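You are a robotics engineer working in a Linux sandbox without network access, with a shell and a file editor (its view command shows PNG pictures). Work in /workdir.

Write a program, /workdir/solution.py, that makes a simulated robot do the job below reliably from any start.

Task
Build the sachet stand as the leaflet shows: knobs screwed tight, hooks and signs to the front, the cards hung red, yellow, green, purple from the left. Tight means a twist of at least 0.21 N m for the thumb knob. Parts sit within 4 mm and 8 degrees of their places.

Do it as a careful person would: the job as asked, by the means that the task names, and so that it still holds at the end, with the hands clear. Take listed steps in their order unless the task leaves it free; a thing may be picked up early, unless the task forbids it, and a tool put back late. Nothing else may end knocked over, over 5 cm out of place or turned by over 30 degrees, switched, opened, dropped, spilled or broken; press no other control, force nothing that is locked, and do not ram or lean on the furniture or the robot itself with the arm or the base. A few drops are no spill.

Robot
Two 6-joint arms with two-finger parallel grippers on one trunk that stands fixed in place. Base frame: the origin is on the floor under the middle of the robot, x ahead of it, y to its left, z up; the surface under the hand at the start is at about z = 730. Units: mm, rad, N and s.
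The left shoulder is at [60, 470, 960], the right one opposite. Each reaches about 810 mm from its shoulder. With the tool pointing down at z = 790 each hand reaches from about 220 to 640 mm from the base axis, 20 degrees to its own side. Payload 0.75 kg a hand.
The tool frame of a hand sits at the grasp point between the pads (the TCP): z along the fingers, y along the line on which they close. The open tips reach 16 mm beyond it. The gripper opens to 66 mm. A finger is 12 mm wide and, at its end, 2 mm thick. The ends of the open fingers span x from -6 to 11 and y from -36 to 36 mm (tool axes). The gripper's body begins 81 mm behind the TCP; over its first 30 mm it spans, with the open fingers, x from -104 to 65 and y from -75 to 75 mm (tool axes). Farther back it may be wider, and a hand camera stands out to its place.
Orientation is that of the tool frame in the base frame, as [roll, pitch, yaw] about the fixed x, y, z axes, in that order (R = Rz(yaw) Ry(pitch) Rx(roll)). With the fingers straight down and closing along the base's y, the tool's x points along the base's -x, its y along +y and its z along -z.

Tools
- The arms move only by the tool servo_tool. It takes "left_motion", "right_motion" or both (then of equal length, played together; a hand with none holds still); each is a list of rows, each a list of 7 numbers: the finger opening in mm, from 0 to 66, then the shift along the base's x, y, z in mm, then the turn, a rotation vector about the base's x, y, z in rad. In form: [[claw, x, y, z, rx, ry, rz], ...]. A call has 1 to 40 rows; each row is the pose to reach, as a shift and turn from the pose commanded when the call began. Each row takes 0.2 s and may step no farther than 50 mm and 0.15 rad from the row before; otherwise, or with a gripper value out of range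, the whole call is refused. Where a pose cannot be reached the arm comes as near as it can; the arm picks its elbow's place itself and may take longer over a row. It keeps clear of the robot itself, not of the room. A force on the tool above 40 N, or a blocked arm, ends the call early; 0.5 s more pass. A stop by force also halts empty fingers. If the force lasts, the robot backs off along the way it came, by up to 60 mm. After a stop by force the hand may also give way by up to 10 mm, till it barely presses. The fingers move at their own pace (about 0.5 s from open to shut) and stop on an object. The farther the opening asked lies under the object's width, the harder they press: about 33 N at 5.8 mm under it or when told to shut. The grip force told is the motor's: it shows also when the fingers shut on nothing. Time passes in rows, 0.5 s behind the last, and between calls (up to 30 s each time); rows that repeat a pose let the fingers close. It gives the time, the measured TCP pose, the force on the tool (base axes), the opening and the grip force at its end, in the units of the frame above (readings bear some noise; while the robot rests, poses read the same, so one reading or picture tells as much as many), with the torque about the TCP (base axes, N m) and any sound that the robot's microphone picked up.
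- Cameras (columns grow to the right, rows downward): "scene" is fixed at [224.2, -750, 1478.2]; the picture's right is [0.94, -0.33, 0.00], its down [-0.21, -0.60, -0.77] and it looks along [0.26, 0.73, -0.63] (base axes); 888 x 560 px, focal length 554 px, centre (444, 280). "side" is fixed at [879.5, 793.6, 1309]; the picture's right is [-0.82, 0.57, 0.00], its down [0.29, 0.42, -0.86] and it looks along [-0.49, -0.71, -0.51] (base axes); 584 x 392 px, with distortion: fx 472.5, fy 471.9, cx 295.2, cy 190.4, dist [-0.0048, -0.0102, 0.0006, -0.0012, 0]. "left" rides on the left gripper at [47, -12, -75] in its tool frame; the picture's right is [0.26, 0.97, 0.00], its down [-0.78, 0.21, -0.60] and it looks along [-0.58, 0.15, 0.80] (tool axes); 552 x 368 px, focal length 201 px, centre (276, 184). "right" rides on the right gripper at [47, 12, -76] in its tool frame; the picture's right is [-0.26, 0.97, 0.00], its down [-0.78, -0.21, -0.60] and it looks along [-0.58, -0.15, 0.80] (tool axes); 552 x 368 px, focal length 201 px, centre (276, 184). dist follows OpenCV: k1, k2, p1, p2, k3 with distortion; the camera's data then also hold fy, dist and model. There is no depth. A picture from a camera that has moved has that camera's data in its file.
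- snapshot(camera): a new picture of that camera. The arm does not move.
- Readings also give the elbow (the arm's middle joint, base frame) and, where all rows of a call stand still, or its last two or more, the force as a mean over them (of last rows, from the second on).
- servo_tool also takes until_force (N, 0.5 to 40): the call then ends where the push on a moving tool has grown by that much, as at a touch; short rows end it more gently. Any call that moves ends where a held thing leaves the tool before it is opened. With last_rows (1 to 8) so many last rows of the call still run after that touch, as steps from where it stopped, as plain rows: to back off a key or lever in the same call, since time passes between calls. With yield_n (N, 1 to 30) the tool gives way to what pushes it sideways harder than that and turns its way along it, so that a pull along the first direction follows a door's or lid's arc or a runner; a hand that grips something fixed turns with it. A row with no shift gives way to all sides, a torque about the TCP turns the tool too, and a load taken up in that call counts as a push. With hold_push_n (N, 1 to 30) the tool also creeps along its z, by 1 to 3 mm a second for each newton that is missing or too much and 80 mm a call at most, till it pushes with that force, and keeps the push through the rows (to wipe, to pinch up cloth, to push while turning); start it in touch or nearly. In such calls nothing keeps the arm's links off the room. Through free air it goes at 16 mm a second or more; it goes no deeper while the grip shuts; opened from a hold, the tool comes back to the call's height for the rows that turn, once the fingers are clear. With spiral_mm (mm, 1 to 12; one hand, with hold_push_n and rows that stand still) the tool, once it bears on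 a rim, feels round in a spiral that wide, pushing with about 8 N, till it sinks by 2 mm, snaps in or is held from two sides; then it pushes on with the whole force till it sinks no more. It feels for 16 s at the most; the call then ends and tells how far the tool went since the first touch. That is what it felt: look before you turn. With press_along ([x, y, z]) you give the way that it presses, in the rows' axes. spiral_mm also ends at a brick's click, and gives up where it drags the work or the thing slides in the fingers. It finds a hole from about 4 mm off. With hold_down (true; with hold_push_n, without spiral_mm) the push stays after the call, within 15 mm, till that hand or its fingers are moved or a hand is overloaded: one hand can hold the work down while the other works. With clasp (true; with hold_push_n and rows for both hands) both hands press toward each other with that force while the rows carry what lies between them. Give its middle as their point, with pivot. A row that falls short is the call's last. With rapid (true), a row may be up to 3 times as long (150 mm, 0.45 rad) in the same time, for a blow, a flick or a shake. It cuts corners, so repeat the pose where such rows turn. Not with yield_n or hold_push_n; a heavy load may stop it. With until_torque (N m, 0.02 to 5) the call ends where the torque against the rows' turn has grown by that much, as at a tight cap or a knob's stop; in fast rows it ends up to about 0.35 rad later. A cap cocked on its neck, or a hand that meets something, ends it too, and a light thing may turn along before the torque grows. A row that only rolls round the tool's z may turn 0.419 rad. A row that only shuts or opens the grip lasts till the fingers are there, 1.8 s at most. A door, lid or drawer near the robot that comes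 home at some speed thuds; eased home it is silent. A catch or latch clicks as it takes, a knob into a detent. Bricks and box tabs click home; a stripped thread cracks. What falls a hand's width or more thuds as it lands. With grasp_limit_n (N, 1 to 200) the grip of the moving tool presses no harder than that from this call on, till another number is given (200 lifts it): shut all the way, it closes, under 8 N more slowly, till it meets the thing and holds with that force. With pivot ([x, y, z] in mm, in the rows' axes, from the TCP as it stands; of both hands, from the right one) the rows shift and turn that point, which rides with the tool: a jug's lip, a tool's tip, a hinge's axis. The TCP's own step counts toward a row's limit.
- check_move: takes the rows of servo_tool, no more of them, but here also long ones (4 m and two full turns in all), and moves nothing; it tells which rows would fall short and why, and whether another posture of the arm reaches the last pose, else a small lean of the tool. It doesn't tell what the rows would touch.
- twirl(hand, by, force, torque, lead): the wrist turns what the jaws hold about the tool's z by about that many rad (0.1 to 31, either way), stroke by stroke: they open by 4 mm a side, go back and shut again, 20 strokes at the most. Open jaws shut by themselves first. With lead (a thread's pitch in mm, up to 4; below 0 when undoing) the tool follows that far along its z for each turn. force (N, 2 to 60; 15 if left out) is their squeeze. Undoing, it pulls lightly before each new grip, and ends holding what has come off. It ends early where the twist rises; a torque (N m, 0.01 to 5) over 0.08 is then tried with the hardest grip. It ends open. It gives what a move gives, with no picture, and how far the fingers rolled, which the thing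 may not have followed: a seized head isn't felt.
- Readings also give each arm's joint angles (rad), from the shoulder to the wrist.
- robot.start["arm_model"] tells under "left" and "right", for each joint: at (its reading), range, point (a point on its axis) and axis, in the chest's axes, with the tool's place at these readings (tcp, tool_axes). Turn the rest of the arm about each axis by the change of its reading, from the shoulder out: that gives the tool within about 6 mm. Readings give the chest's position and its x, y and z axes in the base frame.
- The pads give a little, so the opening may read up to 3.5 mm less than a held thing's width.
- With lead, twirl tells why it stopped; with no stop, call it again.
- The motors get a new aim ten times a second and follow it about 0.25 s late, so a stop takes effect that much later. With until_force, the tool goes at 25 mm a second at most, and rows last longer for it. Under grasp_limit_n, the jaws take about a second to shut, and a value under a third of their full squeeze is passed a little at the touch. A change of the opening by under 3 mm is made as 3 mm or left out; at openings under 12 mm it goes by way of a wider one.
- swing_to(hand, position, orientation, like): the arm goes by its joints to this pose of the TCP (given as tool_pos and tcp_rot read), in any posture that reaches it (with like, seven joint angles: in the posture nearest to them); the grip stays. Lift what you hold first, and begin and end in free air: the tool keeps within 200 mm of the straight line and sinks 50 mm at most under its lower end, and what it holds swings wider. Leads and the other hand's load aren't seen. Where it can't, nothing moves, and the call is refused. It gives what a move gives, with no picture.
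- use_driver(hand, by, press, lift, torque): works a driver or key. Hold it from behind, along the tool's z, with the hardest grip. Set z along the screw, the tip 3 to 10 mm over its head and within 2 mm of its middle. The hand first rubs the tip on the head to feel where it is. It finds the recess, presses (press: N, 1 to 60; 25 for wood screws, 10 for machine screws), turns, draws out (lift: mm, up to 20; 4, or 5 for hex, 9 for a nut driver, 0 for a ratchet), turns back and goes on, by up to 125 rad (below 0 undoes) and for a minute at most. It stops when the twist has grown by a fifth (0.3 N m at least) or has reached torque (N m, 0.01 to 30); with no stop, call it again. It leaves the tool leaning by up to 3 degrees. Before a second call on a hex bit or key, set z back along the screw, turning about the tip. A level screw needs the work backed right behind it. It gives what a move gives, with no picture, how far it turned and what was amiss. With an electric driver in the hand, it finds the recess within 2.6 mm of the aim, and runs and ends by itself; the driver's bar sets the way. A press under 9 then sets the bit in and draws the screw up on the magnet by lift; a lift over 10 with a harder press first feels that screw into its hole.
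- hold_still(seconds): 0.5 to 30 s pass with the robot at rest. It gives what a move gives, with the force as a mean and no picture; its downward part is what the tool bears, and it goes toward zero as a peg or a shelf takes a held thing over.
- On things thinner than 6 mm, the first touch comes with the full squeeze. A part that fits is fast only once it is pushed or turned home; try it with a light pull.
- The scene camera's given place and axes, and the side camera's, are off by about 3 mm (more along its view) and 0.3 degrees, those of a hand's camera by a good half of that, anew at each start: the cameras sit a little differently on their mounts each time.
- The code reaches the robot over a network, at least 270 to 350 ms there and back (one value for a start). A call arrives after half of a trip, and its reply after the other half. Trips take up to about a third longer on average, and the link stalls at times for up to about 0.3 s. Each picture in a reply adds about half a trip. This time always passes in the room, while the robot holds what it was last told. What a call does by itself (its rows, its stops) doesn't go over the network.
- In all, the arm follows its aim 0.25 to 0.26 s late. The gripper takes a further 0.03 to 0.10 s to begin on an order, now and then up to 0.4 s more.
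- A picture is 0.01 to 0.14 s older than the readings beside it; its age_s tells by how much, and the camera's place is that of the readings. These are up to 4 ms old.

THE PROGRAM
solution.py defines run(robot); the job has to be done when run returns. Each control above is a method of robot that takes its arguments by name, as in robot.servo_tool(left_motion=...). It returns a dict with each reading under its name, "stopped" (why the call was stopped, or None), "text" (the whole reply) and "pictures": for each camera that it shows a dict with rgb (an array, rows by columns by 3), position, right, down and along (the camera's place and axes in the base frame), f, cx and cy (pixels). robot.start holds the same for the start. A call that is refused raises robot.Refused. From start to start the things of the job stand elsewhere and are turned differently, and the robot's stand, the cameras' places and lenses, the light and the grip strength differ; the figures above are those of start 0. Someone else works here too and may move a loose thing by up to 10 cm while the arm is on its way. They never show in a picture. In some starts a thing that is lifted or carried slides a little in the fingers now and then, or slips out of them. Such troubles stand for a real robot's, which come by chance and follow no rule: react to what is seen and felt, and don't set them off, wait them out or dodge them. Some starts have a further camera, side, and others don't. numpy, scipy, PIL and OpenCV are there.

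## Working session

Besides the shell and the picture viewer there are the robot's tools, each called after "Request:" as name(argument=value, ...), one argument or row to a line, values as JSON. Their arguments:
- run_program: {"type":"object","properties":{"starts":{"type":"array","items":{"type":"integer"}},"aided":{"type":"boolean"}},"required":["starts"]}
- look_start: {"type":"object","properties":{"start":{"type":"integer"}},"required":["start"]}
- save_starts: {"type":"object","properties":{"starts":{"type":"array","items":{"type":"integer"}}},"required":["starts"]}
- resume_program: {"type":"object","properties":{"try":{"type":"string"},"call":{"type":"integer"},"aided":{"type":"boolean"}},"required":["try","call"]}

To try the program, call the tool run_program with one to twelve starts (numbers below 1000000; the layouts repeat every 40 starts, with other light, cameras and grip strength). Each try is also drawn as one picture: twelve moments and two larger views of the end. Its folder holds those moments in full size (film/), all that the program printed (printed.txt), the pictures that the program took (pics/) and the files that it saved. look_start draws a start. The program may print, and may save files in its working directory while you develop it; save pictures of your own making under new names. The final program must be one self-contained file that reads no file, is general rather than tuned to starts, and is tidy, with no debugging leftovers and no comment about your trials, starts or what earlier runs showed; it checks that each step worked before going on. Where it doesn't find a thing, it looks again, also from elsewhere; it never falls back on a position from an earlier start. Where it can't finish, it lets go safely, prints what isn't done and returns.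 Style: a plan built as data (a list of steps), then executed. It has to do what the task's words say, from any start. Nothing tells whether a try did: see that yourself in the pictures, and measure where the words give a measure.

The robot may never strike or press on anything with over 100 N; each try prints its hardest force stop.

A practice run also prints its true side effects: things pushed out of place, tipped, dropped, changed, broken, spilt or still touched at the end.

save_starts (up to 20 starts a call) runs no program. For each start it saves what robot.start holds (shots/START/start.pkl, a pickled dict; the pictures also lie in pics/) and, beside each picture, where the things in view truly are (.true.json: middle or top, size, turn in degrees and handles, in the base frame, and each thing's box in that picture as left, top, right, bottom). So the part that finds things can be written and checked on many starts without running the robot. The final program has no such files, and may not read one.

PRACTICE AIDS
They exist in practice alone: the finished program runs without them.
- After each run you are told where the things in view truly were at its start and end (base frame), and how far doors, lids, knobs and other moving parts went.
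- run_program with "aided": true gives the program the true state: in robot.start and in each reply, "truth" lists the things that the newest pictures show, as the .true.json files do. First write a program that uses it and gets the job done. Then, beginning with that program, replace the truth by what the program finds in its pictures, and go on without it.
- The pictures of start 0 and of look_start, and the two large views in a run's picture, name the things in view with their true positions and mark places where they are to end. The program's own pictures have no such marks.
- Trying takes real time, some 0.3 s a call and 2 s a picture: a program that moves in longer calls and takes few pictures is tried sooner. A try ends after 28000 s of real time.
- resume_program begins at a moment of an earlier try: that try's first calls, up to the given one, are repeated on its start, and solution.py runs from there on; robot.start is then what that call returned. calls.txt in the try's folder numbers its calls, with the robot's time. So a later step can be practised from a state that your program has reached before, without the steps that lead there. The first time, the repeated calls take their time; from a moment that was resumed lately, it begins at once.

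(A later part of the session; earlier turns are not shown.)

```bash
cd /workdir; cat src/i_find.py src/j_hands.py
```

```text
# ---------------------------------------------------------------- finding things

GAZE = unit([0, -0.33, 1])
VIEWS = [f"view {i}" for i in range(4)]
NUDGE = spread(7, 0, 0, 1.8)


@dataclass
class Rest:
    """One way for a thing to lie: its turn, the height of its middle over the table, and the doubt about both."""
    attitude: np.ndarray
    height: float
    lift: float = 0.1
    tilts: tuple = (0.05, 0.05)
    yaws: tuple = (-180, 180)


LEVEL = np.eye(3)
RESTS = {
    "foot": [Rest(LEVEL, 25)],
    "left tray": [Rest(LEVEL, 21.5, yaws=(-125, -55))],
    "right tray": [Rest(LEVEL, 19, yaws=(-125, -55))],
    "bar": [Rest(LEVEL, 18, 5, (13, 2.5))],
    "knob": [Rest(LEVEL, 16, 0.3, (0.5, 0.5), (0, 45))],
    "post": [Rest(Rx(np.pi / 2), 14, 4, (2, 3))],
    "plate": [], "header": [], "card": [],
    "hook": [Rest(Rx(rad(12)), 17, 3, (6, 2)), Rest(Ry(rad(95)), 17, 5, (6, 8)), Rest(Ry(rad(-95)), 17, 5, (6, 8))]}


@dataclass(eq=False)
class Guess:
    """A pose on a parent, and its doubt in the axes of another pose; the picture is the one that it was found in."""
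    parent: str
    base: np.ndarray
    doubt: np.ndarray
    about: np.ndarray = field(default_factory=pose)
    picture: Picture = None


@dataclass
class Suspicion:
    """That a thing has made about this move, with this doubt in the axes of a pose; both are given in its own frame."""
    doubt: np.ndarray
    about: np.ndarray = field(default_factory=pose)
    move: np.ndarray = field(default_factory=pose)
    margin: float = 0.11

    def raise_about(self, estimate, name):
        estimate.frames[name].base = estimate.frames[name].base @ self.move
        estimate.loosen(name, self.doubt, self.about)


Outlook = namedtuple("Outlook", "cost hand pose way", defaults=(None, None, None))
cost_of = itemgetter(0)


def slants(tilts, apart):
    """Directions that lean from straight down by these degrees, all round."""
    return [Rz(rad(toward)) @ Ry(-rad(tilt)) @ -Z for tilt in tilts for toward in range(0, 360, apart)]


def kind_of(name):
    return next((word for word in name.split() if word in RESTS), name)


def middle_of(name):
    points = corners(SHAPES[name].boxes).reshape(-1, 3)
    return (points.min(0) + points.max(0)) / 2


def discrepancy(name, A, B):
    """How far apart two poses put a thing; a knob looks the same turned, and so does a post."""
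    probes = corners(SHAPES[name].boxes[:1])[0] if kind_of(name) != "hook" else WIRE
    probes = probes * (Z if kind_of(name) in ("knob", "post") else 1)
    return norm(apply(A, probes) - apply(B, probes), axis=1).max()


def sweep(picture, eye, name, rest, centre, reach):
    """Scores a thing's colours and edges against a picture at every place and yaw of a patch of table; gives the best."""
    shape, middle, back = SHAPES[name], middle_of(name), inv(eye)
    size = norm(corners(shape.boxes)[..., :2] - middle[:2], axis=2).max()
    step = float(np.clip(size / 25 + 1.2, 2.5, 9))
    grid = np.stack(np.meshgrid(*(np.arange(-r, r + 1, step) for r in np.broadcast_to(reach, 2)), [0]), -1).reshape(-1, 3)
    shifts, centre = (grid @ back[:3, :3].T).astype(np.float32), np.r_[centre[:2], TABLE + rest.height]
    scale = max(0.6 * step * picture.f / norm(centre - eye[:3, 3]), 1.3)
    kinds, paints = np.unique(shape.samples[:, 12].astype(int)), np.unique(shape.spots[:, 6].astype(int))
    nearness = np.exp(-0.5 * (np.arange(256) / 4 / scale) ** 2) - 0.35
    layers = [(100 * nearness).astype(np.int8)[picture.edge_distance(MATERIALS[m], b)] for m in kinds for b in range(DIRECTIONS)]
    layers += [(100 * cv2.dilate(picture.material(MATERIALS[m]), None) - 60).astype(np.int8) for m in paints]
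    layers = np.stack([np.pad(layers.pop(0) * (picture.blocked == 0), 1) for _ in range(len(layers))])
    (width, height), random, found = picture.size + 2, np.random.default_rng(0), []

    def read(points, alive, layer_at):
        points = points.astype(np.float32) + shifts[alive, None]
        u, v = (points[..., k] / np.maximum(points[..., 2], 10) for k in (0, 1))
        column = np.clip(u * picture.f + picture.centre[0] + 1.5, 0, width - 1).astype(np.int32)
        row = np.clip(v * picture.f + picture.centre[1] + 1.5, 0, height - 1).astype(np.int32)
        return layers.ravel()[(layer_at(u, v) * height + row) * width + column] / 100

    for yaw in np.arange(*rad(rest.yaws), 1.4 * step / size):
        R = Rz(yaw) @ rest.attitude
        T = pose(centre - R @ middle, R)
        C, alive, scores = back @ T, np.arange(len(grid)), np.zeros(len(grid))
        spots, s = shape.turned_to(inv(C)[:3, 3]), facing(picture, name, shape, C)
        if len(spots):
            scores += 0.6 * read(apply(C, spots[:, :3]), alive, lambda u, v: len(kinds) * DIRECTIONS + np.searchsorted(paints, spots[:, 6])).mean(1)
            alive = np.flatnonzero(scores > min(scores.max() - 0.2, np.percentile(scores, 97)))
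        s = s.only(~hidden(inv(C)[:3, 3], s.points, shape.solids))
        s = s.only(random.permutation(len(s.points))[:130])
        weights = s.weights * np.where(s.outline, 1, 0.4)
        for some in (slice(20), slice(20, None)):
            t = (s.tangents[some] @ C[:3, :3].T * s.sides[some, None]).astype(np.float32).T
            first = np.searchsorted(kinds, s.materials[some]) * DIRECTIONS
            bins = lambda u, v: (np.arctan2(u * t[2] - t[0], t[1] - v * t[2]) * DIRECTIONS / 2 / np.pi + DIRECTIONS + 0.5).astype(np.int32)
            scores[alive] += read(apply(C, s.points[some]), alive, lambda u, v: first + bins(u, v) % DIRECTIONS) @ weights[some] / weights.sum()
            alive = alive[np.argsort(-scores[alive])[:len(alive) // 6 + 60]]
        found += [(scores[i], shifted(T, grid[i])) for i in alive[:40]]
    return found, step, size


class Finding(Cell):
    refound, witness = None, ()

    def park(self, hand):
        """Takes a hand out of the other's way."""
        T = leaning((260, -400 * SIDE[hand], 1060))
        if norm(self.arms[hand].true_pose()[:3, 3] - T[:3, 3]) > 60:
            self.travel(hand, T)

    def strain(self, hand, T, gap, obstacles):
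        """How ill a tool pose suits an arm; infinite where the arm cannot take it. The fingertips may come close."""
        arm = self.arms[hand]
        q = arm.solve(T)
        if joint_room(q) < 0.02 or q[2] < 0.42:
            return np.inf
        room = separation(arm.boxes(q, gap), obstacles)
        room[:len(SLACK)] += SLACK
        if room.min() < 3:
            return np.inf
        lacks = [(40, 0.3 - joint_room(q)), (300, 0.06 - joint_room(q)), (25, STRAIGHT - q[2]), (40, 0.75 - q[2]), (10, 0.45 - q[4]),
                 (0.6, 14 - room[2 * len(FINGER):].min()), (0.4, 8 - room.min())]
        return sum(weight * max(lack, 0) for weight, lack in lacks)

    def outlooks(self, hand, point, distance, way, cost):
        """The tool poses at which a hand's camera looks that way at a point, each with its cost."""
        arm, mount = self.arms[hand], self.estimate.frames[hand].base
        level = Rotation.align_vectors([way], [mount[:3, :3] @ GAZE])[0].as_matrix()
        for roll in rad(np.arange(0, 360, 30)):
            R = turn(roll * way) @ level
            T = pose(point - distance * way - R @ mount[:3, 3], R)
            q = arm.solve(T)
            if joint_room(q) > 0.1:
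                yield Outlook(cost + 3 * np.abs(q - arm.q).max(), hand, T, way)

    def easiest(self, outlooks, obstacles):
        """The outlook that costs least with its strain; it should keep well clear of its hand's obstacles."""
        best = Outlook(np.inf)
        for cost, hand, T, way in sorted(outlooks, key=cost_of):
            arm = self.arms[hand]
            if cost < best.cost and (room := self.clearance(hand, [arm.solve(T)], obstacles[hand])[0]) > 21:
                cost += 5 * max(35 - room, 0) + self.strain(hand, T, arm.gap, obstacles[hand])
                best = min(best, Outlook(cost, hand, T, way), key=cost_of)
        return best

    def vantage(self, point, distance, used, hands, wish):
        """Takes a hand's camera to where it sees a point from a direction not yet used."""
        outlooks = []
        for way in (-Z, *slants((18, 35, 50), 45)):
            cost = 0.3 * angle_between(way, wish) + sum(max(40 - angle_between(way, other), 0) for other in used)
            outlooks += [outlook for hand in hands for outlook in self.outlooks(hand, point, distance, way, cost)]
        best = self.easiest(outlooks, {hand: self.obstacles(hand, [OTHER[hand]]) for hand in hands})
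        if not best.hand:
            raise Trouble("no camera gets a view there")
        self.park(OTHER[best.hand])
        self.travel(best.hand, best.pose)
        return best

    def keep(self, picture):
        """Holds on to a picture for later searches; a hand's picture gets a frame of its own, where its camera was."""
        if picture.name in HANDS:
            names = [view.name for view in self.views if view.name not in self.grey]
            name = next((n for n in VIEWS if n not in names), None) or names[0]
            self.estimate.put(name, picture.name, np.eye(4), np.zeros(6))
            self.estimate.attach(name, None)
            picture.name = name
        self.views = [view for view in self.views if view.name != picture.name] + [picture]
        self.look(picture.name, self.things(), picture)

    def view(self, point, distance, used=(), hands=HANDS, wish=-Z):
        outlook = self.vantage(point, distance, used, hands, wish)
        self.keep(self.snap(outlook.hand))
        return outlook.way

    def look_afresh(self):
        self.views = []
        for camera in self.overviews:
            self.keep(self.snap(camera))

    def lineage(self, name):
        """A thing and what it rests on, from the table up."""
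        parent = self.estimate.frames[name].parent
        return (self.lineage(parent) if parent in SHAPES else []) + [name]

    def company(self, name):
        """A thing and all that rests on it."""
        return [name] + [n for n in self.things() if name in self.lineage(n)[:-1]]

    def surroundings(self, name):
        """The room that other things take; a tray or the foot would push the parts aside."""
        others = [n for n in self.things() if name not in self.lineage(n) and (n in BASES or name not in BASES)]
        return np.concatenate([TRUNK, *(placed(self.pose(n), SHAPES[n].boxes) for n in others)])

    def guesses(self, picture, name, centre, reach):
        """The likeliest few poses of a thing that differ from each other and leave room for the other things."""
        others, middle, found, out = self.surroundings(name), middle_of(name), [], []
        for rest in RESTS[kind_of(name)]:
            poses, step, size = sweep(picture, self.pose(picture.name), name, rest, centre, reach)
            doubt, about = np.r_[0.6 * step, 0.6 * step, rest.lift, rad(rest.tilts), step / size], pose(middle, rest.attitude.T)
            found += [(score, Guess(None, T, doubt, about, picture), 3 * step, step + rest.lift) for score, T in poses]
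        for score, guess, apart, overlap in sorted(found, key=lambda f: -f[0])[:400]:
            if len(out) < 4 and score > 0.05 and all(discrepancy(name, guess.base, other.base) > apart for other in out):
                if separation(placed(guess.base, SHAPES[name].boxes), others).min() > -2 - overlap:
                    out.append(guess)
        return out

    def evidence(self, picture, fit):
        """How well a picture bears the fitted things out by their edges and colours: above zero for them, below against."""
        colours = np.concatenate([self.estimate.likeness(picture, name, fit.step) for name in fit.counts])
        weight = min(len(colours), 8)
        share = (12 * fit.share + weight * colours.sum() / max(len(colours), 1)) / (12 + weight)
        return (share - 0.6) * np.sqrt(sum(fit.counts.values()))

    def judge(self, name, guess):
        """Takes a guess for true and fits it to the kept pictures; gives what each of them says to it."""
        estimate, verdicts = self.estimate, []
        estimate.put(name, guess.parent, guess.base, np.zeros(6), SHAPES[name])
        estimate.loosen(name, guess.doubt, guess.about)
        if guess.picture in self.views:
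            estimate.ride(name, guess.picture.name)
        for picture in sorted(self.views[::-1], key=lambda view: view is not guess.picture):
            fit = estimate.fit(picture, self.company(name))
            verdicts.append(self.evidence(picture, fit) * (0.6 if picture.name in self.grey else 1))
            if verdicts[-1] > 0:
                estimate.accept(fit)
            elif sum(verdicts) < -1:
                break
        return np.array(verdicts)

    def decide(self, name, guesses, enough):
        """Keeps the guess that two pictures bear out better than any rival. Gives the best guess's pose, and if it was kept."""
        estimate, trials = self.estimate, []
        if name not in estimate.frames:
            estimate.put(name, None, np.eye(4), np.zeros(6), SHAPES[name])
            estimate.frames[name].shown = False
        before = estimate.save()
        for guess in list(guesses):
            verdicts = self.judge(name, guess)
            if guess.picture and separation(placed(self.pose(name), SHAPES[name].boxes), self.surroundings(name)).min() < -6:
                verdicts = np.array([-2.0])
            trials.append((verdicts.sum() + 1.5 * bool(guess.parent), (verdicts > 0.3).sum(), self.pose(name), estimate.save()))
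            estimate.restore(before)
            if verdicts.sum() < -1:
                guesses.remove(guess)
        merit, witnesses, T, after = max(trials, key=lambda trial: trial[0], default=(0, 0, None, None))
        rivals = [m for m, _, U, _ in trials if 9 < discrepancy(name, T, U)
                  and separation(placed(T, SHAPES[name].boxes), placed(U, SHAPES[name].boxes)).min() < 0]
        kept = merit > enough and witnesses > (enough > 2) and merit - max(rivals, default=0) > enough / 4
        if kept:
            estimate.restore(after)
        return (T if merit > 1 else None), kept

    def locate(self, name, centre, reach, seats=()):
        """Finds a thing in one of some seats or anywhere in a patch of table, looking from elsewhere as long as in doubt."""
        guesses, searched, used = list(seats), [], []
        size = np.ptp(corners(SHAPES[name].boxes).reshape(-1, 3), axis=0).max()
        for attempt in range(6):
            best, kept = self.decide(name, guesses, 3.5) if attempt == 0 and seats else (None, False)
            if not kept:
                for view in self.views[::-1]:
                    if view not in searched and (size > 250 or view.name not in self.grey) and len(guesses) < 10:
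                        guesses += self.guesses(view, name, centre, reach)
                        searched.append(view)
                best, kept = self.decide(name, guesses, 3.5 if attempt < 4 else 2)
            if kept:
                return
            aim = np.r_[centre[:2] + 0.5 * np.multiply(reach, ring(0, 0, attempt > 0, 3)[attempt % 3]), TABLE]
            aim = aim if best is None else apply(best, middle_of(name))
            used.append(self.view(aim, 240 + 0.5 * size if best is not None else 400, used, self.free_hands()))
        raise Trouble(f"the {name} is not to be seen")

    def free_hands(self):
        return [hand for hand in HANDS if not self.arms[hand].held]

    def suspect(self, pictures, name, suspicions):
        """Adds much doubt about a thing where it then fits the pictures clearly better, as it does when it has shifted.

        A picture that the thing fits poorly in any case counts for little.
        """
        estimate, before, trials = self.estimate, self.estimate.save(), []
        for suspicion in (Suspicion(np.zeros(6), margin=0), *suspicions):
            suspicion.raise_about(estimate, name)
            doubted, fits = estimate.save(), []
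            for picture in pictures:
                fits.append(estimate.fit(picture, self.company(name), 3 if trials else 1))
                if fits[-1].merit > 0.51:
                    estimate.accept(fits[-1])
            if not trials or self.in_touch(name):
                trials.append(([fit.merit for fit in fits], [sum(fit.counts.values()) for fit in fits], suspicion.margin, doubted))
            estimate.restore(before)
        merits, counts, margins, states = zip(*trials)
        merits = np.average(merits, 1, np.sqrt(np.min(counts, 0) + 0.01) * np.maximum(np.max(merits, 0) - 0.5, 0.03))
        best = np.argmax(np.r_[merits[0], np.where(merits > 0.6, merits - margins, 0)[1:]])
        estimate.restore(states[best])
        return best > 0

    def in_touch(self, name):
        """A held thing has to be between the pads."""
        pads = [placed(arm.true_pose(), PADS) for arm in self.arms.values() if arm.held == name]
        return all(separation(placed(self.pose(name), SHAPES[name].boxes), pad).min() < 4 for pad in pads)

    def roll_call(self, picture):
        """Makes sure that a picture does not show a tray or the foot to have been moved."""
        estimate = self.estimate
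        for name in sorted(set(BASES) & set(self.things()) - {self.refound}):
            T, here, before = self.pose(name), estimate.fit(picture, self.company(name)), estimate.save()
            if here.counts[name] < 30 or here.merit > 0.66:
                continue
            places = [(max(here.merit + 0.15, 0.66), 0.0)]
            for guess in self.guesses(picture, name, apply(T, middle_of(name)), 115):
                estimate.put(name, None, guess.base, np.zeros(6))
                estimate.loosen(name, guess.doubt, guess.about)
                there = estimate.fit(picture, self.company(name))
                way = discrepancy(name, T, estimate.pose(name, there.step))
                places.append((there.merit * (there.counts[name] >= 30) - 0.05 * (way > 25), way))
                estimate.restore(before)
            if max(places)[1] > 25:
                raise Lost(name, "has been moved")
            if max(places)[1] and picture.name not in self.overviews:
                estimate.loosen(name, NUDGE)

    def borne_out(self, name, pictures):
        return sum(self.evidence(picture, self.estimate.fit(picture, self.company(name))) for picture in pictures)

    def verify(self, pictures, name, marks, doubt):
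        """Fits a thing and its neighbours to some pictures, and makes sure that it is there. A post's outline hides its turn."""
        doubt = np.r_[doubt[:5], doubt[5] * (kind_of(name) != "post")]
        self.suspect(pictures, name, [Suspicion(doubt, pose(middle_of(name), self.pose(name)[:3, :3].T))])
        for picture in pictures:
            self.look(picture.name, marks, picture)
        if self.borne_out(name, pictures) < -1.2 and name != self.refound:
            raise Lost(name)
        self.refound = None

    def settle_on_trays(self):
        """Loose parts that lie on a tray ride with it."""
        for tray, name in product(TRAYS, set(self.things()) - set(BASES)):
            point = apply(self.estimate.relative(name, tray), middle_of(name)) - SHAPES[tray].boxes[0, 0]
            if not self.estimate.frames[name].parent and np.all(np.abs(point[:2]) < SHAPES[tray].boxes[0, 4, :2]):
                self.estimate.attach(name, tray)

    def refind(self, name):
        """Looks afresh for a thing, and for what it lay on, around the place where it was last known."""
        self.view(apply(self.pose(name), middle_of(name)), 340, (), self.free_hands())
        for thing in self.lineage(name):
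            frame = self.estimate.frames[thing]
            seat = Guess(frame.parent, frame.base, spread(12, 0.05, 0.1, 4) if thing in BASES else spread(2, 1, 1, 2))
            if thing == name or self.borne_out(thing, self.views) < 1.5:
                self.locate(thing, apply(self.pose(thing), middle_of(thing)), 150, [seat])
        self.settle_on_trays()
        self.refound = name


# ---------------------------------------------------------------- the first look round

POST_RACK = [Guess("left tray", pose((x, 0, 8)), spread(0.4, 0.5, 0.1, 1)) for x in (-35, 35)]
HOOK_RACK = [Guess("left tray", pose((-30 + 48 * i, -155, 22), Rx(rad(3))), spread(0.4, 1.5, 0.4, 2)) for i in range(4)]
CARD_RACK = [Guess("right tray", pose((x, 125, 8)), spread(0.5, 1, 0.1, 1)) for x in (-96, -32, 32, 96)]
SIGN_RACKS = {name: [Guess("right tray", pose((0, y, 8)), spread(0.4, 1, 0.1, 0.4))] for name, y in (("plate", -90), ("header", 0))}
TABLE_TOP = boxes_from([((150, 1200), (-1500, 1500), (TABLE - 60, TABLE))])
UNSEEN = boxes_from([((230, 1200), (-1500, 1500), (TABLE, 965)), ((560, 1200), (-1500, 1500), (TABLE, 1040))])
BASES = {"right tray": ((450, -380), (170, 230)), "left tray": ((450, 280), (170, 230)), "foot": ((450, -50), (210, 260))}


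class Survey(Finding):
    def spot_on(self, name, x, y):
        return apply(self.pose(name), (x, y, 8))

    def forget(self, names):
        for name in set(names) & set(self.things()):
            self.estimate.frames[name].shown = False

    def find_bases(self):
        """Finds the trays and the foot, then the table's edge."""
        for hand in HANDS if self.things() else ():
            self.park(hand)
        self.forget(BASES)
        self.fixed = np.concatenate([TABLE_TOP, UNSEEN])
        self.look_afresh()
        for name, (centre, reach) in BASES.items():
            self.decide(name, [g for view in self.views for g in self.guesses(view, name, np.array(centre), reach)], 1.5)
        for name in self.overviews + self.things():
            self.estimate.loosen(name, NUDGE if name in BASES else MOUNTING * (name in self.overviews))
        for hand, arm in self.arms.items():
            self.slide(hand, shifted(arm.true_pose(), (1065 - arm.true_pose()[2, 3]) * Z), 30)
        for (name, (centre, reach)), hands in zip(BASES.items(), (["right"], ["left"], HANDS)):
            known = name in self.things()
            self.view(apply(self.pose(name), middle_of(name)) if known else np.r_[centre, TABLE], 420, (), hands)
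            self.locate(name, np.array(centre), reach, [Guess(None, self.pose(name), spread(12, 0.05, 0.1, 2))] if known else [])
        self.find_edge()

    def find_edge(self):
        """Finds where the table ends before the trays, and keeps the arms from the leaflet and the rest of the table."""
        trays = np.array([corners(placed(self.pose(n), SHAPES[n].boxes[:1]))[0] for n in TRAYS])
        front, back, middle = trays[..., 0].min(), trays[..., 0].max(), trays[..., 1].mean()
        guesses = [Guess(None, pose((front - d, middle, TABLE)), [9, 0, 0.3, 0, 0, 0.01]) for d in (20, 45, 70)]
        before, trials = self.estimate.save(), []
        for guess in guesses:
            trials.append((self.judge("edge", guess).sum(), self.pose("edge")[0, 3]))
            self.estimate.restore(before)
        merit, edge = max(trials)
        self.edge = min(edge, front - 10) if merit > 2 else front - 15
        self.fixed = np.concatenate([TABLE_TOP, boxes_from([
            ((back + 40, 1200), (middle - 280, middle + 280), (TABLE, 1020)), ((back + 170, 1200), (-1500, 1500), (TABLE, 1500)),
            ((edge, 1200), (-1500, trays[..., 1].min() - 70), (TABLE, 930)), ((edge, 1200), (trays[..., 1].max() + 260, 1500), (TABLE, 1100))])])

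    def survey_right_tray(self):
        centre = self.spot_on("right tray", 0, 20)
        self.view(self.spot_on("right tray", 0, 90) + 60 * Z, 300, (), ["right"], X - Z)
        self.roll_call(self.views[-1])
        self.forget([*SIGN_RACKS, *(colour + " card" for colour in COLOURS)])
        for name, seats in SIGN_RACKS.items():
            self.locate(name, centre, 200, seats)
        for colour in COLOURS:
            self.locate(colour + " card", centre, 200, CARD_RACK)
        self.unsurveyed.discard("right tray")
        self.settle_on_trays()

    def survey_left_tray(self):
        way = self.view(self.spot_on("left tray", 30, -130), 300, (), ["left"])
        self.view(self.spot_on("left tray", -30, -130), 320, [way], ["left"])
        self.roll_call(self.views[-1])
        self.forget(name for name in SHAPES if kind_of(name) in ("post", "hook", "knob", "bar"))
        for i, seat in enumerate(POST_RACK, 1):
            self.locate(f"post {i}", self.spot_on("left tray", 0, -60), 200, [seat])
        loose = [i for i, seat in enumerate(HOOK_RACK, 1) if not self.decide(f"hook {i}", [seat], 3.5)[1]]
        for i in (1, 2):
            self.locate(f"knob {i}", self.spot_on("left tray", 90, -30), 120)
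        self.locate("bar", self.spot_on("left tray", -70, -110), (190, 120))
        for i in loose:
            self.locate(f"hook {i}", apply(self.pose("left tray") @ HOOK_RACK[i - 1].base, middle_of("hook 1")), 120, [HOOK_RACK[i - 1]])
        self.unsurveyed.discard("left tray")
        self.settle_on_trays()


# ---------------------------------------------------------------- taking hold and letting go

PAD, STANDOFF = np.array([2.5, 0, 5.0]), 27.0


def grip_at(point, closing, approach):
    """The tool's pose in a thing's frame, with the middle of the pads at that point."""
    y, z = unit(closing), unit(approach)
    R = np.c_[np.cross(y, z), y, z]
    return pose(point - R @ PAD, R)


def backed(T, distance):
    return T @ pose((0, 0, -distance))


class Hands(Survey):
    def near(self, name, radius=260):
        """The things around one thing, itself first."""
        middle = self.pose(name)[:3, 3]
        return [name] + [n for n in self.things() if n != name and norm(self.pose(n)[:2, 3] - middle[:2]) < radius]

    def standing_off(self, hand, name, T, distance):
        """Readings up to that far back from a tool pose, as the arm's length and the room allow."""
        arm, obstacles = self.arms[hand], self.obstacles(hand, [name, OTHER[hand]])
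        for far in np.arange(distance, STANDOFF, -9):
            q = arm.solve(within_reach(hand, backed(T, far)))
            if joint_room(q) > 0.02 and self.clearance(hand, [q], obstacles, arm.opening)[0] > 6:
                return q
        return arm.solve(backed(T, STANDOFF))

    def reach_for(self, hand, name, grip, opening):
        """Brings the open fingers round a thing."""
        arm = self.arms[hand]
        arm.opening = opening
        self.travel(hand, arm.pose_at(self.standing_off(hand, name, self.pose(name) @ grip, 2 * STANDOFF)))
        picture = self.snap(hand)
        self.roll_call(picture)
        self.verify([picture], name, self.near(name), spread(10, 2, 1, 6))
        self.slide(hand, backed(self.pose(name) @ grip, STANDOFF))
        self.look(hand, self.near(name))
        self.settle(hand, backed(self.pose(name) @ grip, STANDOFF), tolerance(2, 5, 2, axis=arm.true_pose()[:3, 2]), PAD, 2)
        self.slide(hand, self.pose(name) @ grip, 8)
        if self.settle(hand, self.pose(name) @ grip, tolerance(1.3, 1.5, 2, axis=arm.true_pose()[:3, 2]), PAD, 3) > 4:
            raise Lost(name, "keeps the fingers off")

    def back_off(self, hand, name):
        """Draws the open fingers straight back from a thing, and then a little farther."""
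        start = self.arms[hand].true_pose()
        path = self.line(hand, backed(start, STANDOFF), 9)
        self.follow(hand, path + list(np.linspace(path[-1], self.standing_off(hand, name, start, 1.8 * STANDOFF), 3)[1:]))

    def take(self, hand, name, grip):
        """Closes the fingers on a thing; from then on it rides with the tool, flat between the pads."""
        arm, estimate = self.arms[hand], self.estimate
        self.reach_for(hand, name, grip.skew @ grip.pose, grip.opening)
        if not max(grip.width - 3.6, 0.4 * grip.width) < self.fingers(hand, 0) < grip.width + 2.5:
            raise Lost(name, "is not between the fingers")
        estimate.frames[name].base = estimate.frames[name].base @ grip.skew
        estimate.attach(name, arm.tool)
        arm.held, arm.grasp = name, arm.gap
        self.align_with_pads(hand, grip.pose)
        arm.taken = estimate.relative(name, arm.tool)

    def align_with_pads(self, hand, grip):
        arm, estimate = self.arms[hand], self.estimate
        name, pads = arm.held, pose(PAD)
        estimate.loosen(name, [0.5, 3, 0.5, rad(5), rad(1.2), rad(5)], grip @ pads)
        for _ in range(2):
            off = inv(pads) @ estimate.relative(name, arm.tool) @ grip @ pads
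            A = np.zeros((6, len(estimate.P)))
            A[:, estimate.frames[name].columns] = adjoint(inv(grip @ pads))
            estimate.observe(A[1::2], -np.r_[off[:3, 3], rotvec(off[:3, :3])][1::2], [0.25, rad(0.7), rad(0.7)])

    def tool_for(self, hand, T):
        """The tool's pose at which the held thing has this pose."""
        arm = self.arms[hand]
        return T @ inv(self.estimate.relative(arm.held, arm.tool))
```

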